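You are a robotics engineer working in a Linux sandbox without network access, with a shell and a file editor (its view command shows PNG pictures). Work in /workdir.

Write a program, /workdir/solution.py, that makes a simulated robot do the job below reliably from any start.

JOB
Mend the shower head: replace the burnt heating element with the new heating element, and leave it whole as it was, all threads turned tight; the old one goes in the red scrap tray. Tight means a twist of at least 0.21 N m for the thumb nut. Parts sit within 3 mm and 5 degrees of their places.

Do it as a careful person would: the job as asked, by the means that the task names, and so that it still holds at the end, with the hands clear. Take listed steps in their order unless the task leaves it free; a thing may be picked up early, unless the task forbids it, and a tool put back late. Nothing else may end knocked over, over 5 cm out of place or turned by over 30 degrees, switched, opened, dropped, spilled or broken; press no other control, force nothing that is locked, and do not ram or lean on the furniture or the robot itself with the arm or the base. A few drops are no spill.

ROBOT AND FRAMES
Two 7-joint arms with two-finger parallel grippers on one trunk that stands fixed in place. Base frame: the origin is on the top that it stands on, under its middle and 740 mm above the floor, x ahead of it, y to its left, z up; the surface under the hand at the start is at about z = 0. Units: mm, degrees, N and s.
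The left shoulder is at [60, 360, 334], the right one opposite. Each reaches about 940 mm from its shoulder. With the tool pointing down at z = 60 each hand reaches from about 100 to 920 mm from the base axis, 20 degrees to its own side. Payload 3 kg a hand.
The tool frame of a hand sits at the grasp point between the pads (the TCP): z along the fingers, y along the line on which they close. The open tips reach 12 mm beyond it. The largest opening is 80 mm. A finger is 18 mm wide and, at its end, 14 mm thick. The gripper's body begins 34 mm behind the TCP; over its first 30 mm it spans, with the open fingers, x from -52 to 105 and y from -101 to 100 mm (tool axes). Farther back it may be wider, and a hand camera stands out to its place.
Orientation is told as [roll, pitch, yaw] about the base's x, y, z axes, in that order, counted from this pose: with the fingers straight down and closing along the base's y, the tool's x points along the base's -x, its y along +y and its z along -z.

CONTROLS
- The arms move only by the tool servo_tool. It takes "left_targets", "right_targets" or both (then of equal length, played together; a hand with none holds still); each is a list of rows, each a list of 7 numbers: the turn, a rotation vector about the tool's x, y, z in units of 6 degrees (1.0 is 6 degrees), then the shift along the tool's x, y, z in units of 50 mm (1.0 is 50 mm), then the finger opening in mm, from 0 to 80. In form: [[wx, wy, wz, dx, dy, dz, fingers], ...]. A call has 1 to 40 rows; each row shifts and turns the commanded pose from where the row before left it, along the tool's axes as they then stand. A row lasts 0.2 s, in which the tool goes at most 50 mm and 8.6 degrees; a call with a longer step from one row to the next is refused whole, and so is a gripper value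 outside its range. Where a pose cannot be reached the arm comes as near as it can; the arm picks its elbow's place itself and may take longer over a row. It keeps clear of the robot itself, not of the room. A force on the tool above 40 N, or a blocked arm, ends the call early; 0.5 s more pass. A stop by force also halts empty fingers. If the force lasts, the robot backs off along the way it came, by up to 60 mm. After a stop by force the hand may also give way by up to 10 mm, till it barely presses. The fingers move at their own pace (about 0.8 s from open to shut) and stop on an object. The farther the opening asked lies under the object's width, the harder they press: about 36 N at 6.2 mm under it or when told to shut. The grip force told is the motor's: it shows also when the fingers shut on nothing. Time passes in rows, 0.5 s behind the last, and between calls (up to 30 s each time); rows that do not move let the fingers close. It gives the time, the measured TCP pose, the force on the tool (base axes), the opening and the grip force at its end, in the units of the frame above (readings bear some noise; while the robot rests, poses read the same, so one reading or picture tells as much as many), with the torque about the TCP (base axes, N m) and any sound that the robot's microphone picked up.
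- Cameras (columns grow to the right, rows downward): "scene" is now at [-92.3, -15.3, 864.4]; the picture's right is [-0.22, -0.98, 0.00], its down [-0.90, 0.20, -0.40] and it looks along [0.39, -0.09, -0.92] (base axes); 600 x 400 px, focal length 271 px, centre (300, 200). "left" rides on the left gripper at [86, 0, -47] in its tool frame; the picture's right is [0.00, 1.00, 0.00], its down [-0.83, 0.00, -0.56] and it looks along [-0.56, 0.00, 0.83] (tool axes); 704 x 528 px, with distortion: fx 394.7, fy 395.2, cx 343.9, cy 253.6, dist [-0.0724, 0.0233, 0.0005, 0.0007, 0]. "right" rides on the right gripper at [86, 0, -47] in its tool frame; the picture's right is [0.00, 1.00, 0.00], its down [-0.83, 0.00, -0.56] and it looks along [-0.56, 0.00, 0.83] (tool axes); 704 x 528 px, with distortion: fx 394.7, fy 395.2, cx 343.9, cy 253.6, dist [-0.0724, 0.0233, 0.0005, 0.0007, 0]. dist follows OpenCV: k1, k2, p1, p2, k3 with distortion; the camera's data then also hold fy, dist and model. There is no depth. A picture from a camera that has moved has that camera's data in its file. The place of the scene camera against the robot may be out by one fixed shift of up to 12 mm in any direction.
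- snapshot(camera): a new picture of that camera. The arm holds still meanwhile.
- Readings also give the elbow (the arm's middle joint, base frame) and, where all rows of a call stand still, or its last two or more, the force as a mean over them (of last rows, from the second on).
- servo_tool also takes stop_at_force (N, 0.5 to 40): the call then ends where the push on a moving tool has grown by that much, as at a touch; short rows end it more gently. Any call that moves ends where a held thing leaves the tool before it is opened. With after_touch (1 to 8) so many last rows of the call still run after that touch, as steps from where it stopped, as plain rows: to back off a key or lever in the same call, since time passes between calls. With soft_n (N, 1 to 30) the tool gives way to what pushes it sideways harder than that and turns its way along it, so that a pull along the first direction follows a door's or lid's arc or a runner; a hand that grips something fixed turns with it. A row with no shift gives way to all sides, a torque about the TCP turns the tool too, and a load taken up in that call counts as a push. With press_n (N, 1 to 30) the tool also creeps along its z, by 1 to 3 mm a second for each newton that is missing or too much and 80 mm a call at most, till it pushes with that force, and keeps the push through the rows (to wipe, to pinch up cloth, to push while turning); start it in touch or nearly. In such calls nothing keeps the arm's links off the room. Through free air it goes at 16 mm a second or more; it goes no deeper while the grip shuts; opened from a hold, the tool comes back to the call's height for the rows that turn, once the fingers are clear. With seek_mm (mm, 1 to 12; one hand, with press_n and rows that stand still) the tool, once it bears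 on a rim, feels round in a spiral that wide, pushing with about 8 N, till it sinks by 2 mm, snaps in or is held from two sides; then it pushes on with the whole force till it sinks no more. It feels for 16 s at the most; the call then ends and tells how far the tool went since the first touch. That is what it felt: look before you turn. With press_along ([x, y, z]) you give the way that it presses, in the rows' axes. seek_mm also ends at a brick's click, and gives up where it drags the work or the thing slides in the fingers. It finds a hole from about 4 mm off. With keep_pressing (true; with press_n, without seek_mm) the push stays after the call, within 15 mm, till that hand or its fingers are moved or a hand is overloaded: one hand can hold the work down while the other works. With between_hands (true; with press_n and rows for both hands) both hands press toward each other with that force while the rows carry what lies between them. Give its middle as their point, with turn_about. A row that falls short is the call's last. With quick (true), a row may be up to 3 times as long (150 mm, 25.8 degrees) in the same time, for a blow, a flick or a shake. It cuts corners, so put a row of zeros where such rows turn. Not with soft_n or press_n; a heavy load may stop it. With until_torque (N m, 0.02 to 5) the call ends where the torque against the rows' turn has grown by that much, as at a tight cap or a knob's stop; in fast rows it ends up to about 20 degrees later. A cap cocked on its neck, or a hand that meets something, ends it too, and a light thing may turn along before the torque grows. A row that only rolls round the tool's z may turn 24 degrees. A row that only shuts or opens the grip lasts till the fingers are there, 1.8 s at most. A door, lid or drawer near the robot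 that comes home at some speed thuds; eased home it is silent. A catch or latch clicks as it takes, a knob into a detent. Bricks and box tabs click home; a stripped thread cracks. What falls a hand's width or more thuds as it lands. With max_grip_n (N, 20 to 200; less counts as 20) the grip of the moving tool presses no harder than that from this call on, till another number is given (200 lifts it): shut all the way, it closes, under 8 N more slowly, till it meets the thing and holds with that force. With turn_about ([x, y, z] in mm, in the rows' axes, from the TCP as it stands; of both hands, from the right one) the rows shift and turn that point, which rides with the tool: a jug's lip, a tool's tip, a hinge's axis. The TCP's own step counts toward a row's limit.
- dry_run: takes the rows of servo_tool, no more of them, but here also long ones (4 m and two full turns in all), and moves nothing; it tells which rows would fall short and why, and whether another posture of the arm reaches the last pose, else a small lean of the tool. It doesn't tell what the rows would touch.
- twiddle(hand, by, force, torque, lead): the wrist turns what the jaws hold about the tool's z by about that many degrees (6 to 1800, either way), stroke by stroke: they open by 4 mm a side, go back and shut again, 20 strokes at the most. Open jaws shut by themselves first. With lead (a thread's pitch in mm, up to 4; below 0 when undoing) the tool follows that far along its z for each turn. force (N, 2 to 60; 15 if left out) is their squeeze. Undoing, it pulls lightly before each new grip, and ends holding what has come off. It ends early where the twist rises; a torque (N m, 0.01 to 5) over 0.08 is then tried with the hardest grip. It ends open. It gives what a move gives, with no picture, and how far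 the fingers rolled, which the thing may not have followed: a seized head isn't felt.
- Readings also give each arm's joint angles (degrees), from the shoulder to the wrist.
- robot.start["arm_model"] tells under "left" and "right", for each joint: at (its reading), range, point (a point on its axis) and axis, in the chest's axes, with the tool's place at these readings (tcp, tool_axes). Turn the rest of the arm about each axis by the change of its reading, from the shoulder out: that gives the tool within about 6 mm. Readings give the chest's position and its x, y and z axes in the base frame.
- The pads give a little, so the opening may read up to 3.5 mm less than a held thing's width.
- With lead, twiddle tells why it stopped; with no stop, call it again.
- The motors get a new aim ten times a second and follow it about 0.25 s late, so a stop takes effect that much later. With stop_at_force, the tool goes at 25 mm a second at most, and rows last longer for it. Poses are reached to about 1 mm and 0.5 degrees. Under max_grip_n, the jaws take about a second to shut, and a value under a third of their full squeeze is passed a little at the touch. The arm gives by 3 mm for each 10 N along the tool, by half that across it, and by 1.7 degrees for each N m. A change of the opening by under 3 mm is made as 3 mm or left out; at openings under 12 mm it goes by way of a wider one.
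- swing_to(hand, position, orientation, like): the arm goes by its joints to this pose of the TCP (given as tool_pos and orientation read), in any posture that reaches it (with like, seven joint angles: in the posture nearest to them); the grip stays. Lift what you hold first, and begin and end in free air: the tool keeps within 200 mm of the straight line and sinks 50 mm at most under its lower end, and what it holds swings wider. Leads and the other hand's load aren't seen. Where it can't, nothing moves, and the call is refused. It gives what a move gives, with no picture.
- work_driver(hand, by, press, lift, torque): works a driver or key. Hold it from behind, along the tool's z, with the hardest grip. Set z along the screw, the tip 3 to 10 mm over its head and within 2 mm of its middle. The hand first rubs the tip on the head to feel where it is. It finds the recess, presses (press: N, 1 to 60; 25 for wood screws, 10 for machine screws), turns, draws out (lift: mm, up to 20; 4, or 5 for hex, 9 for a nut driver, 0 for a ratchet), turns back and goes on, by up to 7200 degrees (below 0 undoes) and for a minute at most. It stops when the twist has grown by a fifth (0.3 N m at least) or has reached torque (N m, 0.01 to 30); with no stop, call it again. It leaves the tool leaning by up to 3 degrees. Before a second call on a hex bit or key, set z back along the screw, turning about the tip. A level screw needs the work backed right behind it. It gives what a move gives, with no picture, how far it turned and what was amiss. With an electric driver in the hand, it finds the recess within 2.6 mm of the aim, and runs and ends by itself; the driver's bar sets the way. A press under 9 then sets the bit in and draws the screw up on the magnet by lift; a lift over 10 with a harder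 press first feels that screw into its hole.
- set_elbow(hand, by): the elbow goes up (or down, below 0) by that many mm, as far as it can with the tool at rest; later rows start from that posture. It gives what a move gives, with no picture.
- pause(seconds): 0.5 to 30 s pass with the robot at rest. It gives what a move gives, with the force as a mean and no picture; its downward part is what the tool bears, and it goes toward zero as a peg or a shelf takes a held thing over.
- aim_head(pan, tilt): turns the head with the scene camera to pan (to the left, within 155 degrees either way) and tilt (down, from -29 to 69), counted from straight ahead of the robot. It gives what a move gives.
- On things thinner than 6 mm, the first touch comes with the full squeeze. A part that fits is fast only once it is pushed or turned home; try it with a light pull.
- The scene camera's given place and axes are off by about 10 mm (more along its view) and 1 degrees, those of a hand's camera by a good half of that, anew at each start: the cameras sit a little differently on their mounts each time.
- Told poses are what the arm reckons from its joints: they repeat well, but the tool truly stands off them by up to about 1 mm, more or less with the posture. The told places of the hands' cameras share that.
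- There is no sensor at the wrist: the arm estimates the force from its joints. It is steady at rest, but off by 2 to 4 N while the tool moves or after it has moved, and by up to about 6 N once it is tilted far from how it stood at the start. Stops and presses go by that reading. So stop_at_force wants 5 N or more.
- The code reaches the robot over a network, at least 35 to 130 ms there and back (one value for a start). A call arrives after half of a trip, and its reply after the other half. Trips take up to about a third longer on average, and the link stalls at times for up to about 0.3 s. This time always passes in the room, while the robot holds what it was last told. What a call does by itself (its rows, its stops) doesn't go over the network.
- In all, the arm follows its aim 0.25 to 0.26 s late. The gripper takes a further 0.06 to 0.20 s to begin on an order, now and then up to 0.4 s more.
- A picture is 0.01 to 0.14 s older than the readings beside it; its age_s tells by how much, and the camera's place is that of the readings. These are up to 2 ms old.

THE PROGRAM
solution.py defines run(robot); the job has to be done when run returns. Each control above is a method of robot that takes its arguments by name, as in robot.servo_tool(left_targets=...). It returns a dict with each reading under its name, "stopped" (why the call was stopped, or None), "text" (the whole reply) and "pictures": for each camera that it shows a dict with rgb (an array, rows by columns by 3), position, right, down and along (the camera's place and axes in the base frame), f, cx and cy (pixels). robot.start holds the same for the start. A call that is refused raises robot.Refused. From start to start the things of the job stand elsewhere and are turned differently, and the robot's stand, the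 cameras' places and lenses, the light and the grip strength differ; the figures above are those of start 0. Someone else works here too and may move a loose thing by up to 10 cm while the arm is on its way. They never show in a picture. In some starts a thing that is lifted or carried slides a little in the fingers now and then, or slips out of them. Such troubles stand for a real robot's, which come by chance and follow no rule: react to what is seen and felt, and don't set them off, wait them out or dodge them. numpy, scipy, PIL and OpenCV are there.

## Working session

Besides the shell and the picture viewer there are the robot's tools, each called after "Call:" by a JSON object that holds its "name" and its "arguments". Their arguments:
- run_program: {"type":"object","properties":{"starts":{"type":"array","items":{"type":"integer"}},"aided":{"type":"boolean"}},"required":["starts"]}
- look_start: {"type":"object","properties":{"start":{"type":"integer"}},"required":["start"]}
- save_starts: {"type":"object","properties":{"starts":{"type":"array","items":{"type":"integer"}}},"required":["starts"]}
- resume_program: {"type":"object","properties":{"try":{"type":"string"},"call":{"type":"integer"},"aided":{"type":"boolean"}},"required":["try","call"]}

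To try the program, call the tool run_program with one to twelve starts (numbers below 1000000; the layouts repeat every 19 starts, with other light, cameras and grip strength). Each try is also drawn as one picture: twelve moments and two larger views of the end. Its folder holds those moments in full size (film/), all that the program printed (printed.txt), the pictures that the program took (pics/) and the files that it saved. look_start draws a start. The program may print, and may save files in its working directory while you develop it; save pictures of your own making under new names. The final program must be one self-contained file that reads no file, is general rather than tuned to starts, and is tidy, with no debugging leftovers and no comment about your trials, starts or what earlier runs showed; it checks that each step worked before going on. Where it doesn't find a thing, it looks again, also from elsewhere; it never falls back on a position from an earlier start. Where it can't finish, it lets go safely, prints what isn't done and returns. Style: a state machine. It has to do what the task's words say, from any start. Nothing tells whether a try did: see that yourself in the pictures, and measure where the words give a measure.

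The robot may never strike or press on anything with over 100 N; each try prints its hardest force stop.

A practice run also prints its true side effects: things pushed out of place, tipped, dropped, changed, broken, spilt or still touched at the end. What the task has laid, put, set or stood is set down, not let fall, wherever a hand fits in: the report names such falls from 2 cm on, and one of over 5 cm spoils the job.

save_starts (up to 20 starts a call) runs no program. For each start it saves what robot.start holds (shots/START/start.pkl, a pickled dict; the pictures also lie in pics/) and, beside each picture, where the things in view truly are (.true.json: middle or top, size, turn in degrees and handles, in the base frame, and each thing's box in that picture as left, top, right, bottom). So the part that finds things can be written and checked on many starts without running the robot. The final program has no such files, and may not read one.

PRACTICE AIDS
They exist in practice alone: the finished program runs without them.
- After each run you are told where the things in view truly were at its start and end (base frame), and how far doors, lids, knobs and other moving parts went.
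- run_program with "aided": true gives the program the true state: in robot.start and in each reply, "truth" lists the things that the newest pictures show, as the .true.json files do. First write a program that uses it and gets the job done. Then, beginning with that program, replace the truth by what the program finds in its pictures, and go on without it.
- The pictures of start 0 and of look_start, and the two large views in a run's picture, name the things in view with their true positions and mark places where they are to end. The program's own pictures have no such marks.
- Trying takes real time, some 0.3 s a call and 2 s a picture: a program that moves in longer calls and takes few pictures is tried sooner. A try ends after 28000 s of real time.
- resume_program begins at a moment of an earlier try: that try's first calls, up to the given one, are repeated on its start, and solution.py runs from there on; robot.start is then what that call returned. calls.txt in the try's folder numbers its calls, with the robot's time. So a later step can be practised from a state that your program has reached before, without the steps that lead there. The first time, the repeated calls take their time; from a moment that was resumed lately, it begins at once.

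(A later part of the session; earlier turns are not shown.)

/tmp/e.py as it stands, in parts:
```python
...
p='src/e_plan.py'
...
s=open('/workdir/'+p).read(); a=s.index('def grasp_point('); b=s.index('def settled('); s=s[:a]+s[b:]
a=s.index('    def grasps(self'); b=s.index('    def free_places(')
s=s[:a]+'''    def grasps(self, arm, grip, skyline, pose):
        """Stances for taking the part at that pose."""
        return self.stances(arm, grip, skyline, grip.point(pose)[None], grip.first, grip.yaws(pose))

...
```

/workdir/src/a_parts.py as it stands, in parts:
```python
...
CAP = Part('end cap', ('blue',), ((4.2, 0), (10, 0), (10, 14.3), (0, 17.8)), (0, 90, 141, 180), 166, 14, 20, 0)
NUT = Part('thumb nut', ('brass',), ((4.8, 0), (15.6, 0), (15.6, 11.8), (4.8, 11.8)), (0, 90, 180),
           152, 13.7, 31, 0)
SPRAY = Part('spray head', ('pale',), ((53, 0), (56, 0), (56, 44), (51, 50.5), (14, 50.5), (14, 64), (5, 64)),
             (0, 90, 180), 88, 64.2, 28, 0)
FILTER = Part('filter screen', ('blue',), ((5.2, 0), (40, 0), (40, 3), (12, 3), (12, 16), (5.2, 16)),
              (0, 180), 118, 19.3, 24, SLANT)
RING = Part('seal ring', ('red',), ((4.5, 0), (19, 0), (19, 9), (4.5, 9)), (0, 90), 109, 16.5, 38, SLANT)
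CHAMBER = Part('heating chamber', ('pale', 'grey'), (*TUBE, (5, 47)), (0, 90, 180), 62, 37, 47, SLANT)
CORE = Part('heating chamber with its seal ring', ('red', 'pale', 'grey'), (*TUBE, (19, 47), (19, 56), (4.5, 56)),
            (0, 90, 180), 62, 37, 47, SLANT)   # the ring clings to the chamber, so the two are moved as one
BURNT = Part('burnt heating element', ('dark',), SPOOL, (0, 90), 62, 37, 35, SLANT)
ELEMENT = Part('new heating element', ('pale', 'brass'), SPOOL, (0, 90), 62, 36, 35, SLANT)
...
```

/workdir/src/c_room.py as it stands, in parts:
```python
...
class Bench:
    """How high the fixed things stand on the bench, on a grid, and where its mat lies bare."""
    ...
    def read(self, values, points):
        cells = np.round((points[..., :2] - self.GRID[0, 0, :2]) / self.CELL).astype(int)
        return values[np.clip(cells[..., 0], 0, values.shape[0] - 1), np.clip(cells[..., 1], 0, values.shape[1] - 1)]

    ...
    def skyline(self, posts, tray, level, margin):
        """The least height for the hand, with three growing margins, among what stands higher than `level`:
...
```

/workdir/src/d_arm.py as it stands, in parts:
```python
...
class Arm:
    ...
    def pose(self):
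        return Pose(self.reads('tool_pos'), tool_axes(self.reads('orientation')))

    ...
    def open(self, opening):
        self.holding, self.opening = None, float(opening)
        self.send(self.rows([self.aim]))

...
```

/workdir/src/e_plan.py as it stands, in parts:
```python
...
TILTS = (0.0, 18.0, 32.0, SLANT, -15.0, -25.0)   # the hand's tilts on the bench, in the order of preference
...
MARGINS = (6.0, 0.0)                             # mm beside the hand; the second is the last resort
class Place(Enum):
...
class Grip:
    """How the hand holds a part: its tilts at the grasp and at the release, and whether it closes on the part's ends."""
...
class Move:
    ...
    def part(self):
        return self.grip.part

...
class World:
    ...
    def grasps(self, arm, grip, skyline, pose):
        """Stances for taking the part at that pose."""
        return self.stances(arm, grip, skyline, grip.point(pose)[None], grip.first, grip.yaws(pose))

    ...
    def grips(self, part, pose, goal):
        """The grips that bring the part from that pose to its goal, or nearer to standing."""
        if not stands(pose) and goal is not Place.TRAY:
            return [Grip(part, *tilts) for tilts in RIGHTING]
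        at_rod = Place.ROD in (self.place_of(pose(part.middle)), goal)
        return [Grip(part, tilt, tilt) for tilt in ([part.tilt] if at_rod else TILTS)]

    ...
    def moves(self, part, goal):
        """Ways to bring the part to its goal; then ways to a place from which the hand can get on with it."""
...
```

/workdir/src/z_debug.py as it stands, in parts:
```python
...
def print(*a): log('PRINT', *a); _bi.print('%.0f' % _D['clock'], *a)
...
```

```bash
cd /workdir; cat > dev/st.py <<'EOF'
exec(open('/workdir/dev/lib.py').read())
import io,zlib,sys,time
def states(run,start):
    f=open('/workdir/runs/%s_start%s/states.pk'%(run,start),'rb'); S=[]; bench=None
    try:
        while True:
            n,c,d=pickle.load(f)
            if n=='bench': bench=d
            else: S.append((n,c,d,bench))
    except EOFError: return S
PARTS={p.name:p for p in (CAP,NUT,SPRAY,FILTER,RING,CHAMBER,CORE,BURNT,ELEMENT)}
def load(run,start,name='choose',k=-1):
    n,c,data,bench=[s for s in states(run,start) if s[0]==name or s[1]==name][k]
    class U(pickle.Unpickler):
        def persistent_load(s,i):
            if i[0]=='part': return PARTS[i[1]]
            if i[0]=='robot': return None
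            if i[0]=='enum': return globals()[i[1]][i[2]]
            if i[0]=='cls': return globals()[i[1]]
            if i[0]=='reply': return dict(i[1],text='')
            b=Bench.__new__(Bench); b.__dict__.update(pickle.loads(zlib.decompress(bench))); return b
    return U(io.BytesIO(data)).load()
def why(job,part):
    w=job.world; pose=w.loose[part]; print(part.name,pose(part.middle),'lean %.0f'%pose.lean,'heading %.0f'%math.degrees(math.atan2(pose.axes[1,2],pose.axes[0,2])))
    for w.margin in MARGINS:
        sk=w.skyline(part)
        for arm in w.arms:
            G=w.grips(part,pose,Place.BENCH)+[Grip(part,t,t,e) for e in (False,True) for t in TILTS]
            print(' ',w.margin,arm.side,[len(w.grasps(arm,g,sk,pose)) for g in G])
EOF
cat > /tmp/v.py <<'EOF'
exec(open('dev/st.py').read())
j=load('049',13); why(j,ELEMENT); w=j.world
print(w.bench.read(w.bench.furniture,np.array([[x,309,0] for x in range(480,600,10)])))
t=time.time(); w.margin=6; M=list(w.moves(ELEMENT,Place.BENCH)); print(len(M),time.time()-t)
j=load('049',5); why(j,CHAMBER)
EOF
python /tmp/v.py; dev/lg 049 13 571 630 170 | grep -v " [lr] [0-9]* p\|swing" | head -20;  dev/lg 049 5 466 510 170 | grep -v " [lr] [0-9]* p\|swing" | head -14
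```

```text
new heating element [493.39 309.28  17.5 ] lean 90 heading 12
  6.0 left [0, 0, 0, 0, 0, 0, 0, 0, 0, 0, 0, 0, 0, 0]
  6.0 right [0, 0, 0, 0, 0, 0, 0, 0, 0, 0, 0, 0, 0, 0]
  0.0 left [0, 0, 0, 0, 0, 0, 0, 0, 0, 0, 0, 0, 0, 0]
  0.0 right [0, 0, 0, 0, 0, 0, 0, 0, 0, 0, 0, 0, 0, 0]
[  0.    0.    0.    0.    0.    0.    0.  128.8 137.6 146.4 159.6 172.8]
0 0.10385251045227051
heating chamber [ 117.34 -210.6    23.5 ] lean 90 heading -110
  6.0 left [0, 1, 1, 1, 1, 1, 1, 1, 2, 2, 2, 2, 2, 1]
  6.0 right [0, 0, 0, 0, 0, 0, 0, 0, 0, 0, 0, 0, 0, 0]
  0.0 left [0, 1, 1, 1, 1, 1, 1, 1, 2, 2, 2, 2, 2, 2]
  0.0 right [0, 0, 0, 0, 0, 0, 0, 0, 0, 0, 0, 0, 0, 0]
 571.9 #316 LOOK_ROUND element
 577.3 #321 CHOOSE 
 577.3 #321 SEARCH 
 580.5 #325 best ting element [493.4 309.3 17.5] lean 90 0.83(0.65 0.67 0.00) | [493.4 308.6 21. ] lean 0 0.45(0.40 0.57 0.16) TRUE [493.0,309.0,16.0] foot -7.0 tilt 90
 580.5 #325 CHOOSE 
 584.2 #329 move spray head BENCH right [390.5 180.8 64.2] [ 0. -10.] -> [250. 280. 64.2] [ 0. 45.] cost 547 cpu 0.2
 584.2 #329 APPROACH spray head
 590.5 #331 best spray head [390.4 180.7 32. ] lean 0 0.74(0.47 0.94 0.11) | [390.5 180.6 32. ] lean 180 0.41(0.23 0.85 0.18) TRUE [390.0,180.0,32.0] foot 0.0 tilt 0
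 590.5 #331 GRASP spray head
 594.9 #332 r 17 {'saf': 10} p [390.9,180.9,74.9] o [-0.1,-0.2,48.4] F [0.0,-0.3,0.7] Tz 0.05 gap 44.8 
 596.6 #333 r 6 {'saf': 10} p [390.6,180.7,64.8] o [-0.1,-0.2,48.4] F [0.3,-0.3,0.8] Tz 0.02 gap 44.8 
 598.3 #334 r 1 {'max_grip_n': 200} p [390.6,180.7,64.9] o [-0.1,-0.2,48.4] F [0.2,-0.1,1.0] Tz 0.03 gap 28.1 
 598.3 #334 CARRY spray head
 605.2 #337 SET_DOWN spray head
 612.0 #338 r 31 {'saf': 8} p [250.2,279.8,80.1] o [0.1,0.2,118.4] F [0.1,-0.4,-0.8] Tz -0.1 gap 28.1 
 614.7 #339 r 14 {'saf': 6.0} p [249.7,280.1,64.9] o [0.0,0.2,118.4] F [0.1,-0.5,0.7] Tz -0.04 gap 27.7 
 614.7 #339 LET_GO spray head
 617.5 #342 best spray head [250.8 280. 32. ] lean 0 0.85(0.52 0.95 0.00) | [262.4 275.4 32. ] lean 180 0.42(0.19 0.77 0.00) TRUE [250.0,279.0,32.0] foot 0.0 tilt 0
 617.5 #342 LOOK_ROUND spray head
 625.9 #347 CHOOSE 
 466.6 #236 LOOK_ROUND core
 471.9 #240 CHOOSE 
 471.9 #240 SEARCH 
 477.0 #244 best ting chamber [ 117.3 -210.6 23.5] lean 90 0.96(0.69 0.85 0.00) | [ 119.3 -205.1 28. ] lean 180 0.67(0.37 0.89 0.00) TRUE [120.0,-212.0,24.0] foot -10.0 t
 477.0 #244 CHOOSE 
 483.3 #247 SEARCH 
 487.6 #251 best seal ring [220.1 38.4 122.5] lean 0 0.37(0.37 0.00 0.00) | [219.4 41.8 113.3] lean 0 0.34(0.34 0.00 0.00) TRUE [141.0,-304.0,5.0] foot 0.0 tilt 180
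 491.1 #254 best seal ring [ 316. -301.8 23. ] lean 90 0.70(0.47 0.80 0.34) | [ 235.3 -217.9 23. ] lean 90 0.60(0.38 0.99 0.56) TRUE [141.0,-304.0,5.0] foot 0.0 tilt 180
 491.1 #254 CHOOSE 
 494.8 #258 dry l left hand would fall short: row 10,11,12,13,14,15,16,17,18 (row 10: the arm would meet the other arm; short by 11.0 mm and 1.0 degrees; another posture 
 494.8 #259 dry l left hand would fall short: row 10,11,12,13 (row 10: the arm would meet the other arm; short by 11.0 mm and 1.0 degrees; no clear posture reaches the la
 494.8 #260 dry l left hand would fall short: row 10,11,12,13,14,15,16,17,18 (row 10: the arm would meet the other arm; short by 11.0 mm and 1.0 degrees; another posture 
 494.8 #261 dry l left hand would fall short: row 10,11,12,13 (row 10: the arm would meet the other arm; short by 11.0 mm and 1.0 degrees; no clear posture reaches the la
 494.8 #261 PRINT no hand can get at the heating chamber
```

```bash
cd /workdir; dev/lg 049 1 202 290 190 | grep  "best\|move\|PRINT"; echo;  dev/lg 049 1 588 615 190 | grep  "best\|move\|PRINT"; dev/lg 049 1 785 1012 190 | grep  "best\|move\|PRINT"
```

```text
 202.2 #121 PRINT DROP thumb nut [270. 90. 204.] TRUE [176.0,339.0,6.0] foot 0.0 tilt 180
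 202.2 #121 PRINT thumb nut: it slipped out of the fingers
 216.0 #131 best thumb nut [269.7 87.8 158. ] lean 0 0.36(0.33 0.05 0.00) | [268.6 88.2 172.8] lean 0 0.25(0.25 0.00 0.00) TRUE [176.0,339.0,6.0] foot 0.0 tilt 180
 222.0 #134 best thumb nut [ 253.4 -613.2 15.6] lean 90 0.79(0.51 0.86 0.30) | [ 345.7 -613.5 15.6] lean 90 0.72(0.47 0.83 0.32) TRUE [176.0,339.0,6.0] foot 0.0 tilt 180
 226.4 #154 move thumb nut BENCH right [ 253.4 -613.2 20.6] [-25. 142.8] -> [310. 360. 20.6] [-25. -30.] cost 1229 cpu 4.1
 236.8 #156 best thumb nut [ 262. -652.4 15.6] lean 90 0.33(0.11 0.58 0.14) | [ 258.4 -641.6 5.9] lean 0 0.29(0.07 0.67 0.22) TRUE [176.0,339.0,6.0] foot 0.0 tilt 180
 236.8 #156 PRINT thumb nut: it is not where it was
 246.5 #165 best thumb nut [ 249.4 -612.4 15.6] lean 90 0.66(0.39 0.85 0.32) | [ 345.9 -612.8 15.6] lean 90 0.61(0.43 0.73 0.36) TRUE [176.0,339.0,6.0] foot 0.0 tilt 180
 250.7 #185 move thumb nut BENCH right [ 249.4 -612.4 20.6] [-25. 140.8] -> [310. 360. 20.6] [-25. -30.] cost 1236 cpu 4.0
 260.6 #187 best thumb nut [ 255.1 -651.4 15.6] lean 90 0.33(0.12 0.56 0.14) | [ 273.2 -655.4 15.6] lean 90 0.31(0.09 0.60 0.18) TRUE [176.0,339.0,6.0] foot 0.0 tilt 180
 260.6 #187 PRINT thumb nut: it is not where it was
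 270.4 #196 best thumb nut [ 246.9 -612. 15.6] lean 90 0.67(0.41 0.86 0.33) | [ 342.8 -612.3 15.6] lean 90 0.57(0.42 0.68 0.37) TRUE [176.0,339.0,6.0] foot 0.0 tilt 180
 274.7 #216 move thumb nut BENCH right [ 246.9 -612. 20.6] [-25. 142.1] -> [310. 360. 20.6] [-25. -30.] cost 1089 cpu 3.9
 284.4 #218 best thumb nut [ 265.8 -658.5 15.6] lean 90 0.42(0.23 0.48 0.11) | [ 267.6 -653.1 15.6] lean 90 0.30(0.13 0.53 0.19) TRUE [176.0,339.0,6.0] foot 0.0 tilt 180
 284.4 #218 PRINT thumb nut: it is not where it was

 598.4 #480 best ts seal ring [244.2 -39.1 28. ] lean 180 0.65(0.41 0.99 0.20) | [244.3 -39.1 23.5] lean 180 0.63(0.49 0.60 0.02) TRUE [244.0,-40.0,24.0] foot 0.0 tilt 0
 604.6 #484 move core BENCH left [244.2 -39.1 33. ] [-25. 100.] -> [290. 360. 28.1] [50. 0.] cost 466 cpu 0.6
 610.4 #486 best ts seal ring [308.8 7. 23.5] lean 90 0.36(0.23 0.73 0.17) | [301.8 -2.9 23.5] lean 90 0.27(0.13 0.74 0.16) TRUE [244.0,-40.0,24.0] foot 0.0 tilt 0
 610.4 #486 PRINT core: it is not where it was
 790.0 #608 best ting element [270.5 91.4 82.6] lean 0 0.86(0.54 0.95 0.94) | [241.2 179.4 17.5] lean 90 0.30(0.21 0.47 0.00) TRUE [270.0,90.0,83.0] foot 62.0 tilt 0
 796.9 #614 move core ROD left [256.3 -32.2 37. ] [ 47. -10.] -> [270.5 90.6 99. ] [47. 10.] cost 135 cpu 0.2
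 802.5 #616 best ts seal ring [256.2 -31.3 28. ] lean 0 0.69(0.54 0.91 0.30) | [253.6 -35.4 28. ] lean 180 0.53(0.29 0.91 0.12) TRUE [244.0,-40.0,24.0] foot 0.0 tilt 0
 807.0 #617 PRINT core: the fingers met something on the way down
 818.3 #627 best ts seal ring [244.7 -37.8 28. ] lean 180 0.56(0.32 0.93 0.15) | [ 151.6 -221.5 23.5] lean 90 0.51(0.27 0.98 0.21) TRUE [244.0,-40.0,24.0] foot 0.0 tilt 0
 821.4 #630 best ts seal ring [244.5 -40.4 28. ] lean 0 0.53(0.30 0.98 0.22) | [ 129.5 -220.7 23.5] lean 90 0.50(0.28 0.97 0.22) TRUE [244.0,-40.0,24.0] foot 0.0 tilt 0
 824.5 #633 best ts seal ring [246.8 -31.9 23.5] lean 90 0.60(0.37 0.76 0.00) | [245.1 -39.6 28. ] lean 180 0.50(0.30 0.87 0.18) TRUE [244.0,-40.0,24.0] foot 0.0 tilt 0
 836.0 #639 best ts seal ring [250. -41.6 23.5] lean 90 0.53(0.31 0.76 0.01) | [244.3 -39.3 28. ] lean 0 0.53(0.30 0.86 0.11) TRUE [244.0,-40.0,24.0] foot 0.0 tilt 0
 846.4 #647 best ts seal ring [ 289.4 -632.6 23.5] lean 90 0.45(0.24 0.86 0.14) | [ 291.7 -629.5 28. ] lean 180 0.13(0.06 0.94 0.51) TRUE [244.0,-40.0,24.0] foot 0.0 tilt 0
 855.2 #654 best ting chamber [ -26.4 -264.9 23.5] lean 90 0.44(0.24 0.96 0.24) | [ 296.6 -242. 27.5] lean 90 0.42(0.29 1.00 0.44) TRUE [244.0,-40.0,24.0] foot 0.0 tilt 0
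 865.5 #660 best ts seal ring [256.5 -32.4 28. ] lean 0 0.68(0.42 0.93 0.11) | [244.3 -40. 23.5] lean 180 0.54(0.46 0.46 0.01) TRUE [244.0,-40.0,24.0] foot 0.0 tilt 0
 871.4 #664 move core ROD left [256.5 -32.4 37. ] [ 47. -20.] -> [270.5 90.6 99. ] [47. 10.] cost 141 cpu 0.2
 877.0 #666 best ts seal ring [256.3 -31.1 28. ] lean 0 0.62(0.46 0.89 0.28) | [253.5 -35. 28. ] lean 180 0.51(0.27 0.91 0.13) TRUE [244.0,-40.0,24.0] foot 0.0 tilt 0
 877.0 #666 PRINT core: it is not where it was
 888.2 #675 best ts seal ring [244.1 -39.9 28. ] lean 0 0.55(0.31 0.97 0.20) | [249.5 -41.6 23.5] lean 90 0.51(0.29 0.74 0.01) TRUE [244.0,-40.0,24.0] foot 0.0 tilt 0
 891.1 #678 best ts seal ring [244.2 -35.3 28. ] lean 180 0.54(0.32 0.89 0.15) | [244.4 -40.3 28. ] lean 0 0.53(0.30 0.97 0.22) TRUE [244.0,-40.0,24.0] foot 0.0 tilt 0
 894.4 #681 best ts seal ring [246.7 -32.4 23.5] lean 90 0.57(0.35 0.76 0.00) | [245.2 -39.9 28. ] lean 180 0.50(0.30 0.87 0.17) TRUE [244.0,-40.0,24.0] foot 0.0 tilt 0
 905.4 #687 best ts seal ring [250.1 -41.6 23.5] lean 90 0.54(0.31 0.74 0.00) | [244.1 -39.5 28. ] lean 0 0.53(0.31 0.86 0.12) TRUE [244.0,-40.0,24.0] foot 0.0 tilt 0
 914.9 #695 best ts seal ring [ 291.1 -632.3 23.5] lean 90 0.45(0.23 0.91 0.18) | [ 288.2 -637.3 28. ] lean 0 0.16(0.10 0.91 0.48) TRUE [244.0,-40.0,24.0] foot 0.0 tilt 0
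 923.9 #702 best ts seal ring [ -30.1 -262.1 23.5] lean 90 0.42(0.21 0.90 0.17) | [ -22.5 -260.1 23.5] lean 90 0.39(0.20 0.90 0.22) TRUE [244.0,-40.0,24.0] foot 0.0 tilt 0
 934.4 #708 best ts seal ring [256.4 -32.4 28. ] lean 0 0.68(0.43 0.93 0.13) | [279.7 153.4 23.5] lean 90 0.60(0.49 0.79 0.28) TRUE [244.0,-40.0,24.0] foot 0.0 tilt 0
 940.3 #712 move core ROD left [256.4 -32.4 37. ] [ 47. -20.] -> [270.5 90.6 99. ] [47. 10.] cost 141 cpu 0.2
 945.7 #714 best ts seal ring [256.3 -31.1 28. ] lean 0 0.69(0.53 0.89 0.27) | [254.2 -35.3 28. ] lean 180 0.51(0.28 0.91 0.13) TRUE [244.0,-40.0,24.0] foot 0.0 tilt 0
 950.4 #715 PRINT core: the fingers met something on the way down
 961.7 #725 best ts seal ring [244.8 -37.6 28. ] lean 180 0.55(0.30 0.93 0.14) | [244.2 -39.8 28. ] lean 0 0.51(0.28 0.95 0.20) TRUE [244.0,-40.0,24.0] foot 0.0 tilt 0
 964.6 #728 best ting chamber [279.7 159.2 23.5] lean 90 0.70(0.50 0.73 0.03) | [249.3 -41. 23.5] lean 90 0.60(0.40 0.71 0.01) TRUE [244.0,-40.0,24.0] foot 0.0 tilt 0
 974.9 #735 best seal ring [269.7 -29.9 19. ] lean 90 0.68(0.38 0.68 0.09) | [256.7 -43.1 4.5] lean 0 0.50(0.17 1.00 0.34) TRUE [256.0,-32.0,52.0] foot 47.0 tilt 0
 980.0 #739 move seal ring BENCH left [269.7 -29.9 24. ] [ 0. 104.8] -> [ 210. -100. 24.] [0. 0.] cost 683 cpu 3.5
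 988.8 #741 best seal ring [273.5 -7. 19. ] lean 90 0.48(0.25 0.99 0.53) | [251.5 -8.9 19. ] lean 90 0.46(0.21 0.67 0.17) TRUE [256.0,-32.0,52.0] foot 47.0 tilt 0
 988.8 #741 PRINT seal ring: it is not where it was
 999.8 #750 best seal ring [266.1 -37.4 19. ] lean 90 0.82(0.36 1.00 0.09) | [ 334.2 -201.7 23. ] lean 90 0.70(0.53 0.84 0.52) TRUE [256.0,-32.0,52.0] foot 47.0 tilt 0
1004.7 #754 move seal ring BENCH left [266.1 -37.4 30. ] [ 18. -24.8] -> [ 210. -100. 30.] [18. 30.] cost 660 cpu 0.9
1011.2 #756 best seal ring [239.3 -36.1 19. ] lean 90 0.59(0.34 0.58 0.09) | [262.3 -54.6 19. ] lean 90 0.51(0.23 0.98 0.42) TRUE [256.0,-32.0,52.0] foot 47.0 tilt 0
1011.2 #756 PRINT seal ring: it is not where it was
```

```bash
cd /workdir; ls; cat build.sh; wc -l src/*.py; cat src/a_parts.py
```

```text
__pycache__
build.sh
dev
pics
runs
shots
solution.py
src
src_v1
start0
view
#!/bin/sh
cd /workdir
if [ "$1" = final ]; then cat src/[a-y]_*.py > solution.py; else cat src/[a-z]_*.py $1 > solution.py; fi
python -m py_compile solution.py && wc -l solution.py
  149 src/a_parts.py
  339 src/b_sight.py
  100 src/c_room.py
  198 src/d_arm.py
  336 src/e_plan.py
  402 src/f_job.py
  104 src/z_debug.py
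 1628 total
"""Mend the shower head: take it apart, swap the heating element, build it up again."""
import math
from collections import Counter
from contextlib import suppress
from copy import copy
from dataclasses import dataclass, replace
from enum import Enum, auto
from functools import cached_property
from itertools import product

import cv2
import numpy as np
from scipy.optimize import least_squares
from scipy.spatial.transform import Rotation

UP = np.array([0.0, 0.0, 1.0])
LEVEL = 1 - UP
BENCH_MIDDLE = np.array([250.0, 0.0, 0.0])


# --------------------------------------------------------------------------- geometry

def turn(vector):
    """The rotation matrix of a rotation vector in degrees."""
    return Rotation.from_rotvec(vector, degrees=True).as_matrix()


def rotation_vector(axes):
    return Rotation.from_matrix(axes).as_rotvec(degrees=True)


def circle(count):
    """That many level unit vectors, evenly spread."""
    angles = np.linspace(0, 2 * np.pi, count, endpoint=False)
    return np.column_stack([np.cos(angles), np.sin(angles), np.zeros(count)])


def unit(vector):
    return vector / np.maximum(np.linalg.norm(vector, axis=-1, keepdims=True), 1e-9)


@dataclass(eq=False)
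class Pose:
    """A place and its axes (as columns). A part's place is the middle of its foot."""
    at: np.ndarray
    axes: np.ndarray

    def __call__(self, points):
        return self.at + np.asarray(points) @ self.axes.T

    def __matmul__(self, other):
        return Pose(self(other.at), self.axes @ other.axes)

    def inverse(self):
        return Pose(-self.at @ self.axes, self.axes.T)

    def shifted(self, by):
        return Pose(self.at + by, self.axes)

    @property
    def lean(self):
        """Degrees between its z axis and the vertical."""
        return math.degrees(math.acos(np.clip(self.axes[2, 2], -1, 1)))


def upright(x, y, z=0.0):
    return Pose(np.array([x, y, z], float), np.eye(3))


# --------------------------------------------------------------------------- the parts

@dataclass(frozen=True)
class Part:
    """A turned part. Heights count from its foot."""
    name: str
    colours: tuple
    profile: tuple   # outline as (radius, height) corners, from the hole in its foot to the hole in its top
    leans: tuple     # the angles to the vertical at which it can come to rest
    seat: float      # height of its foot above the bench when it sits in the head
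    hold: float      # height of the grasp point
    width: float     # width at the grasp point
    tilt: float      # the hand's tilt at the head: a part deep on the rod needs the palm out of the way

    @property
    def radius(self):
        return max(radius for radius, _ in self.profile)

    @property
    def height(self):
        return self.profile[-1][1]

    @property
    def middle(self):
        return self.height / 2 * UP

    @cached_property
    def corners(self):
        """Points on the circles that the profile's corners draw."""
        return np.vstack([radius * circle(40) + height * UP for radius, height in self.profile])

    @property
    def reversible(self):
        """Whether it fits either way up."""
        return 180 not in self.leans

    @property
    def symmetric(self):
        """Whether it looks the same either way up."""
        return {(radius, self.height - height) for radius, height in self.profile} == set(self.profile)

    def overturned(self, pose):
        return pose @ Pose(self.height * UP, turn([180, 0, 0]))

    def bottom(self, pose):
        """The height of its lowest point at that pose."""
        return pose(self.corners)[:, 2].min()

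    def resting(self, at, lean=0.0, heading=0.0):
        """Its pose with the middle above `at` and resting at that level, the top leaning toward `heading`."""
        axes = turn(heading * UP) @ turn([0, lean, 0])
        pose = Pose(at - axes @ self.middle, axes)
        return pose.shifted((at[2] - self.bottom(pose)) * UP)


SLANT = 47.0
TUBE = ((20.5, 0), (23.5, 0), (23.5, 44), (21.5, 47))
SPOOL = ((4.7, 0), (17.5, 0), (17.5, 42), (4.7, 42))
CAP = Part('end cap', ('blue',), ((4.2, 0), (10, 0), (10, 14.3), (0, 17.8)), (0, 90, 141, 180), 166, 14, 20, 0)
NUT = Part('thumb nut', ('brass',), ((4.8, 0), (15.6, 0), (15.6, 11.8), (4.8, 11.8)), (0, 90, 180),
           152, 13.7, 31, 0)
SPRAY = Part('spray head', ('pale',), ((53, 0), (56, 0), (56, 44), (51, 50.5), (14, 50.5), (14, 64), (5, 64)),
             (0, 90, 180), 88, 64.2, 28, 0)
FILTER = Part('filter screen', ('blue',), ((5.2, 0), (40, 0), (40, 3), (12, 3), (12, 16), (5.2, 16)),
              (0, 180), 118, 19.3, 24, SLANT)
RING = Part('seal ring', ('red',), ((4.5, 0), (19, 0), (19, 9), (4.5, 9)), (0, 90), 109, 16.5, 38, SLANT)
CHAMBER = Part('heating chamber', ('pale', 'grey'), (*TUBE, (5, 47)), (0, 90, 180), 62, 37, 47, SLANT)
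CORE = Part('heating chamber with its seal ring', ('red', 'pale', 'grey'), (*TUBE, (19, 47), (19, 56), (4.5, 56)),
            (0, 90, 180), 62, 37, 47, SLANT)   # the ring clings to the chamber, so the two are moved as one
BURNT = Part('burnt heating element', ('dark',), SPOOL, (0, 90), 62, 37, 35, SLANT)
ELEMENT = Part('new heating element', ('pale', 'brass'), SPOOL, (0, 90), 62, 36, 35, SLANT)

ROD_TOP = 178.0
BOWL_RADIUS, BOWL_RIM = 56.0, 88.0
PIPE_TOP, PIPE_REACH = 78.0, 170.0                  # the pipe and its flange, from the head's axis
THREAD_PITCH, THREAD_START = 1.25, 160.0            # the nut's foot meets the thread at that height
TIGHT = 0.21                                        # N m
TRAY_SIZE, TRAY_RIM, TRAY_FLOOR = (100.0, 120.0), 28.0, 4.0
NOZZLE_RADII = np.array([22.0, 29.0, 36.0, 43.0])   # circles of nozzles on the spray head
NOZZLE_LEVEL = 50.5                                 # their height above its foot
```

```bash
cd /workdir; cat src/b_sight.py
```

```text
# --------------------------------------------------------------------------- seeing

SEEN = 0.62       # the least score of a sighting
SEEN_AFAR = 0.7   # the same for the scene camera, whose few pixels match by chance more often


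class View:
    """One picture with its camera; `mount` corrects the told camera pose (degrees, mm)."""

    def __init__(self, picture, mount=np.zeros(6)):
        self.rgb = np.asarray(picture['rgb'])
        axes = np.array([picture['right'], picture['down'], picture['along']], float).T
        self.told = Pose(np.array(picture['position'], float), Rotation.from_matrix(axes).as_matrix())
        self.focal = np.array([picture['f'], picture.get('fy', picture['f'])], float)
        self.centre = np.array([picture['cx'], picture['cy']], float)
        self.bend = np.array(picture.get('dist', np.zeros(5)), float)
        self.lab = cv2.GaussianBlur(cv2.cvtColor(self.rgb.astype(np.float32) / 255, cv2.COLOR_RGB2Lab), (0, 0), 0.8)
        self.remount(mount)

    def remount(self, mount):
        self.camera = self.told @ Pose(mount[3:], turn(mount[:3]))

    def pixels(self, points):
        """Where points show in the picture; far outside it for points out of sight."""
        local = self.camera.inverse()(points)
        flat = local[..., :2] / np.maximum(local[..., 2:], 1.0)
        x, y = flat[..., 0], flat[..., 1]
        square = x * x + y * y
        k1, k2, p1, p2, k3 = self.bend
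        radial = 1 + square * (k1 + square * (k2 + square * k3))
        bent = np.stack([x * radial + 2 * p1 * x * y + p2 * (square + 2 * x * x),
                         y * radial + 2 * p2 * x * y + p1 * (square + 2 * y * y)], -1)
        return np.where((square < 3)[..., None], bent * self.focal + self.centre, -1e4)

    def sights(self, pixels):
        """The lines of sight through pixels, in the camera's axes."""
        lens = np.array([[self.focal[0], 0, self.centre[0]], [0, self.focal[1], self.centre[1]], [0, 0, 1]])
        flat = cv2.undistortPoints(np.asarray(pixels, float).reshape(-1, 1, 2), lens, self.bend).reshape(-1, 2)
        return np.column_stack([flat, np.ones(len(flat))])

    def inside(self, pixels):
        return np.all((pixels > 2) & (pixels < np.array(self.rgb.shape[1::-1]) - 3), axis=-1)

    @staticmethod
    def sample(image, pixels):
        """The image at a two-dimensional array of pixels."""
        return cv2.remap(image, pixels.astype(np.float32), None, cv2.INTER_LINEAR, borderMode=cv2.BORDER_REPLICATE)

    def contrast(self, pixels, normals):
        """How much the colour changes across edges that lie at these pixels."""
        step = self.sample(self.lab, pixels + normals) - self.sample(self.lab, pixels - normals)
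        return np.linalg.norm(step, axis=-1)

    def pixel_size(self, point):
        return np.linalg.norm(point - self.camera.at) / self.focal[0]

    @cached_property
    def colours(self):
        """A mask for each colour, judged against the mat so that light and colour cast drop out."""
        log = np.log(cv2.GaussianBlur(self.rgb.astype(np.float32), (0, 0), 0.7) + 8)
        tint = np.dstack([log[..., 0] - log[..., 1], log[..., 2] - log[..., 1], log[..., 1]])
        bench = self.pixels(level_grid(np.array([225.0, 0, 0]), 225, 600, 8)).reshape(-1, 2)
        bench = bench[self.inside(bench)]
        seen = self.sample(tint, bench[None])[0] if len(bench) > 100 else tint[::8, ::8].reshape(-1, 3)
        green = -seen[:, 0] - seen[:, 1]
        red, blue, light = np.moveaxis(tint - np.median(seen[green >= np.percentile(green, 55)], axis=0), -1, 0)
        plain = (red > 0.08) & (red < 0.6) & (red + blue > 0.17) & (blue - red < 0.3)
        pale = (red > 0.05) & (red < 0.6) & (red + blue + 0.4 * light > 0.25) & (blue - red < 0.3) & (light > 0.1)
        masks = dict(mat=(red + blue < 0.15) & (red < 0.2) & (blue - red < 0.3) & (light > -1.2) & ~pale,
                     blue=blue - red > 0.45,
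                     red=(red > 0.8) & (blue > -0.6),
                     brass=(red - blue > 0.6) & (blue < -0.25),
                     pale=pale,
                     grey=plain & (light < 0.4),
                     dark=plain & (light < -0.25))
        return {name: mask.astype(np.float32) for name, mask in masks.items()}

    def shows(self, colours, points):
        """For a two-dimensional array of points: 1 where they show one of these colours, else 0."""
        pixels = self.pixels(points)
        return np.max([self.sample(self.colours[colour], pixels) for colour in colours], axis=0) * self.inside(pixels)


def level_grid(middle, reach_x, reach_y, step):
    """A level grid of points round `middle`, indexed by x and then y."""
    xs, ys = np.meshgrid(np.arange(-reach_x, reach_x + 1e-6, step), np.arange(-reach_y, reach_y + 1e-6, step),
                         indexing='ij')
    return middle + np.dstack([xs, ys, np.zeros_like(xs)])


def disc(radius):
    """A round mask with that radius in cells."""
    span = np.arange(-math.ceil(radius), math.ceil(radius) + 1)
    return (np.hypot(span[:, None], span) <= radius + 0.3).astype(np.uint8)


def on_plane(camera, sights, plane):
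    """Where lines of sight meet the xy plane of a pose, in that pose's x and y."""
    eye = plane.inverse() @ camera
    ways = sights @ eye.axes.T
    return eye.at[:2] - ways[:, :2] * (eye.at[2] / ways[:, 2:])


def visible_edges(part, eye):
    """Points and directions of the edges of a part that show from `eye`, all in the part's frame."""
    circles = part.corners[np.any(part.corners * LEVEL, axis=1)]
    points, ways = [circles], [unit(np.cross(UP, circles))]
    distance, bearing = math.hypot(*eye[:2]), math.atan2(eye[1], eye[0])
    for (radius, low), (radius_above, high) in zip(part.profile, part.profile[1:]):
        if radius == radius_above and radius < distance:
            heights = np.linspace(low, high, int((high - low) / 3) + 2)[1:-1, None]
            for angle in bearing + np.array([-1, 1]) * math.acos(radius / distance):
                points.append(radius * np.array([math.cos(angle), math.sin(angle), 0]) + heights * UP)
                ways.append(np.tile(UP, (len(heights), 1)))
    points, ways = np.vstack(points), np.vstack(ways)
    radii, heights = np.array(part.profile, float).T
    path = points[:, None] + unit(eye - points)[:, None] * np.geomspace(1.5, 80, 14)[:, None]
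    body = np.interp(path[..., 2], heights + 1e-3 * np.arange(len(heights)), radii, left=0, right=0)
    shows = ~np.any(np.hypot(path[..., 0], path[..., 1]) < body - 0.25, axis=1)
    return points[shows], ways[shows]


def nudged(part, pose, change):
    """The pose shifted by change[:3] and turned about the part's middle by change[3:]."""
    axes = turn(change[3:]) @ pose.axes
    return Pose(pose(part.middle) + change[:3] - axes @ part.middle, axes)


def drawn_edges(view, part, pose):
    """The part's edge points that lie in the picture, with their pixels and normals there."""
    points, ways = visible_edges(part, pose.inverse()(view.camera.at))
    pixels = view.pixels(pose(points))
    along = unit(view.pixels(pose(points + 0.3 * ways)) - pixels)
    keep = view.inside(pixels)
    return points[keep], pixels[keep], along[keep, ::-1] * [1, -1]


def slide_to_edges(view, part, pose, reach):
    """The pose shifted sideways, by up to `reach`, to where its edges meet most contrast."""
    points, _, normals = drawn_edges(view, part, pose)
    if len(points) < 20:
        return pose
    pixel = view.pixel_size(pose.at)
    step = max(0.7, 1.5 * pixel, reach / 12)
    shifts = level_grid(np.zeros(3), step * (reach // step), step * (reach // step), step).reshape(-1, 3)
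    contrast = view.contrast(view.pixels(pose(points) + shifts[:, None]), 0.8 * step / pixel * normals)
    return pose.shifted(shifts[np.argmax(np.mean(contrast / (contrast + 8), axis=1))])


def fit_edges(view, part, pose, spread):
    """Fit the pose to the picture's edges, as far as `spread` (mm, degrees) lets each of its six
    coordinates move. Returns the pose and the share of the part's edges that were found."""
    spread = np.maximum(np.asarray(spread, float), 1e-3)
    change, share = np.zeros(6), 0.0
    for window in np.round(np.geomspace(max(4, 1.5 / view.pixel_size(pose.at)), 2, 6)):
        points, pixels, normals = drawn_edges(view, part, nudged(part, pose, change))
        if len(points) < 20:
            return pose, 0.0
        offsets = np.arange(-window, window + 0.1, 0.25)
        contrast = view.contrast(pixels[:, None] + offsets[:, None] * normals[:, None], normals[:, None])
        best = contrast.argmax(axis=1)
        miss = offsets[best]
        found = (contrast.max(axis=1) > 3) & (np.abs(miss) < window)
        share = np.sum(found & (np.abs(miss) < 1.3)) / (len(found) + 25)   # a few edges fit by chance
        slopes = np.column_stack([
            np.sum((view.pixels(nudged(part, pose, change + 0.1 * way)(points)) - pixels) * normals, axis=1) / 0.1
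            for way in np.eye(6)])
        step = np.zeros(6)
        for _ in range(4):
            weight = 0.1 * found / (1 + ((miss - slopes @ step) / (window / 3)) ** 2) ** 2
            step = np.linalg.solve(slopes.T @ (weight[:, None] * slopes) + np.diag(spread ** -2),
                                   slopes.T @ (weight * miss) - change / spread ** 2)
        change += step
    return nudged(part, pose, change), share


def colour_match(view, part, pose, shifts=np.zeros((1, 3))):
    """For each shift of the pose: the share of the part's colours within its outline, and just outside it."""
    corners, middle = pose(part.corners), pose(part.middle)
    outline = corners[np.argmax(view.pixels(corners) @ circle(24)[:, :2].T, axis=0)]
    spokes = np.vstack([outline, (outline + np.roll(outline, 1, axis=0)) / 2]) - middle
    return [view.shows(part.colours, middle + shifts[:, None] + np.vstack([s * spokes for s in scales])).mean(axis=1)
            for scales in ((0.5, 0.7, 0.88), (1.12, 1.3))]


def colour_spots(view, part, around, reach):
    """Points at the level of `around` where a patch of the part's colour and size shows, the best first."""
    cell, radius = 2.0, part.radius
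    grid = level_grid(around, reach + radius + 10, reach + radius + 10, cell)
    shows = view.shows(part.colours, grid)
    inner, outer = (cv2.filter2D(shows, -1, disc(r / cell).astype(np.float32)) for r in (radius, radius + 9))
    area, ring_area = disc(radius / cell).sum(), disc((radius + 9) / cell).sum() - disc(radius / cell).sum()
    score = inner / area - (outer - inner) / ring_area
    peaks = (score >= cv2.dilate(score, disc(radius / cell))) & (score > 0.2)
    spots = []
    for spot in grid[peaks][np.argsort(-score[peaks])]:
        if np.linalg.norm(spot - around) <= reach and all(np.linalg.norm(spot - s) > radius for s in spots):
            spots.append(spot)
    return spots


@dataclass
class Sighting:
    part: Part
    pose: Pose
    score: float
    share: float = 0
    within: float = 0
    outside: float = 0


def best_of(sightings, least=SEEN):
    """The best of these sightings, or None if none is good enough."""
    best = max(sightings, key=lambda sighting: sighting.score, default=None)
    return best if best and best.score > least else None


def sighting(view, part, guess, reach, spread, stands_out=True):
    """The part fitted to the picture near a guess, scored by its edges and its colour."""
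    pose, share = fit_edges(view, part, slide_to_edges(view, part, guess, reach), spread)
    within, outside = colour_match(view, part, pose)
    doubt = 0.15 if 'pale' in part.colours else 0   # much else in the room is pale
    return Sighting(part, pose, share + 0.5 * (within[0] - outside[0] * stands_out) - doubt, share, within[0], outside[0])


def sightings_at(view, part, spot):
    """The part resting at the level of `spot` and near it: one sighting for each of its leans."""
    shifts = level_grid(np.zeros(3), part.radius, part.radius, part.radius / 6).reshape(-1, 3)
    for lean in (0, 90) if part.symmetric else part.leans:
        guesses = []
        for heading in range(0, 180 if part.symmetric else 360, 15) if lean % 180 else [0]:
            pose = part.resting(spot, lean, heading)
            match = np.subtract(*colour_match(view, part, pose, shifts))
            guesses.append((match.max(), pose.shifted(shifts[match.argmax()])))
        guesses.sort(key=lambda guess: -guess[0])
        yield max((sighting(view, part, pose, 5, (3, 3, 0, 0, 0, 15)) for _, pose in guesses[:6]), key=lambda s: s.score)


def sightings_on_rod(view, part, head):
    """The part on the rod: at its seat, and at the heights that match its colour best."""
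    seated = upright(*head[:2], part.seat)
    yield sighting(view, part, seated, 3, (1, 1, 2, 1, 1, 0), stands_out=False)   # the bowl behind it is pale, too
    rises = np.arange(3, ROD_TOP - part.seat + 1, 3)[:, None] * UP
    for rise in rises[np.argsort(-np.subtract(*colour_match(view, part, seated, rises)))[:6]]:
        yield sighting(view, part, seated.shifted(rise), 3, (2, 2, 3, 3, 3, 0))


def find_head(view):
    """Where the axis of the whole shower head meets the bench, from its blue cap on the pale spray head; or None."""
    best, most = None, 0.25
    for spot in colour_spots(view, CAP, BENCH_MIDDLE + (CAP.seat + CAP.height - 4) * UP, 450)[:4]:
        spray = slide_to_edges(view, SPRAY, upright(*spot[:2], SPRAY.seat), 12)
        spray, share = fit_edges(view, SPRAY, spray, (3, 3, 0, 0, 0, 0))
        share *= view.shows(SPRAY.colours, spray(NOZZLE_RADII[1:, None, None] * circle(12) + NOZZLE_LEVEL * UP)).mean()
        if share > most:
            best, most = spray.at * LEVEL, share
    return best


def find_standing(view, part, reach):
    """A sighting of a part that stands upright on the bench, in a picture from afar; or None."""
    spots = colour_spots(view, part, BENCH_MIDDLE + part.middle, reach)
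    return best_of((sighting(view, part, upright(*spot[:2]), 12, (3, 3, 0, 0, 0, 0)) for spot in spots[:8]), SEEN_AFAR)


def is_bare(view, at, radius):
    """Whether nothing but the mat shows round a point."""
    return view.shows(['mat'], at + np.linspace(0, radius, 6)[:, None, None] * circle(12)).mean() > 0.93


def find_tray(view, around, reach):
    """The pose of the scrap tray, from the red patch of its size, or None."""
    cell = 2.0
    grid = level_grid(around * [1, 1, 0] + TRAY_RIM * UP, reach + 100, reach + 100, cell)
    red = cv2.morphologyEx((view.shows(['red'], grid) > 0.5).astype(np.uint8), cv2.MORPH_OPEN, disc(2))
    best, least = None, 24.0
    for outline in cv2.findContours(red, cv2.RETR_EXTERNAL, cv2.CHAIN_APPROX_SIMPLE)[0]:
        corners = cv2.boxPoints(cv2.minAreaRect(grid[outline[:, 0, 1], outline[:, 0, 0], :2].astype(np.float32)))
        short, long = sorted(np.diff(corners[:3].astype(float), axis=0), key=np.linalg.norm)
        misfit = np.abs(np.linalg.norm([short, long], axis=1) - TRAY_SIZE).max()
        if misfit < least:
            best = Pose(np.append(corners.mean(axis=0), 0), turn(math.degrees(math.atan2(*short[::-1])) * UP))
            least = misfit
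    return best


def nozzle_misses(camera, sights, spray):
    """How far the nozzles seen lie off their circles on a spray head at that pose."""
    radii = np.linalg.norm(on_plane(camera, sights, spray @ upright(0, 0, NOZZLE_LEVEL)), axis=1)
    return radii - NOZZLE_RADII[np.abs(radii[:, None] - NOZZLE_RADII).argmin(axis=1)]


def find_nozzles(view, guess, reach):
    """The spray head's pose from its nozzles, near `guess`, and the lines of sight to them; or None."""
    grey = view.rgb.astype(np.float32).mean(axis=2)
    ground = cv2.morphologyEx(grey, cv2.MORPH_CLOSE, np.ones((13, 13), np.uint8))
    _, _, sizes, middles = cv2.connectedComponentsWithStats(((grey < 0.72 * ground) & (ground > 50)).astype(np.uint8))
    middles = middles[(sizes[:, 4] >= 2) & (sizes[:, 2:4].max(axis=1) < 14)]
    if len(middles) < 40:
        return None
    sights = view.sights(middles)
    shifts = level_grid(np.zeros(3), reach, reach, 1.5).reshape(-1, 3)
    scores = []
    for rise in np.arange(-12, 12.1, 3):
        flat = on_plane(view.camera, sights, guess @ upright(0, 0, NOZZLE_LEVEL + rise))
        flat = flat[np.linalg.norm(flat, axis=1) < 45 + 1.5 * reach]
        radii = np.linalg.norm(flat - shifts[:, None, :2], axis=2)
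        hits = np.exp(-np.abs(radii[..., None] - NOZZLE_RADII).min(axis=2) ** 2).sum(axis=1)
        scores.append((hits.max(), *(shifts[hits.argmax()] + rise * UP)))
    pose = guess @ upright(*max(scores)[1:])
    for scale in (0.8, 0.25):
        near = sights[np.abs(nozzle_misses(view.camera, sights, pose)) < 3 * scale]
        if len(near) < 40:
            return None
        fit = least_squares(lambda change: np.append(nozzle_misses(view.camera, near, nudged(SPRAY, pose, change)),
                                                     change / 100), np.zeros(6), loss='cauchy', f_scale=scale)
        pose = nudged(SPRAY, pose, fit.x)
    near = sights[np.abs(nozzle_misses(view.camera, sights, pose)) < 0.35]
    return (pose, near) if len(near) >= 40 else None


def calibrate(sightings):
    """A hand camera's mounting error and the head's axis, from (view, spray head pose, lines of sight) of
    the seated spray head."""
    in_camera = [view.camera.inverse() @ pose for view, pose, _ in sightings]

    def misses(unknown):
        mount = Pose(unknown[3:6], turn(unknown[:3]))
        out = [unknown[:3] / 0.6, unknown[3:6] / 7]
        for (view, _, _), seen in zip(sightings, in_camera):
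            spray = view.told @ mount @ seen
            out += [(spray(NOZZLE_LEVEL * UP) - [*unknown[6:], SPRAY.seat + NOZZLE_LEVEL]) / 0.4,
                    np.degrees(spray.axes[:2, 2]) / 0.15]
        return np.concatenate(out)

    fit = least_squares(misses, np.append(np.zeros(6), sightings[0][1].at[:2]))
    return fit.x[:6], np.append(fit.x[6:], 0)
```

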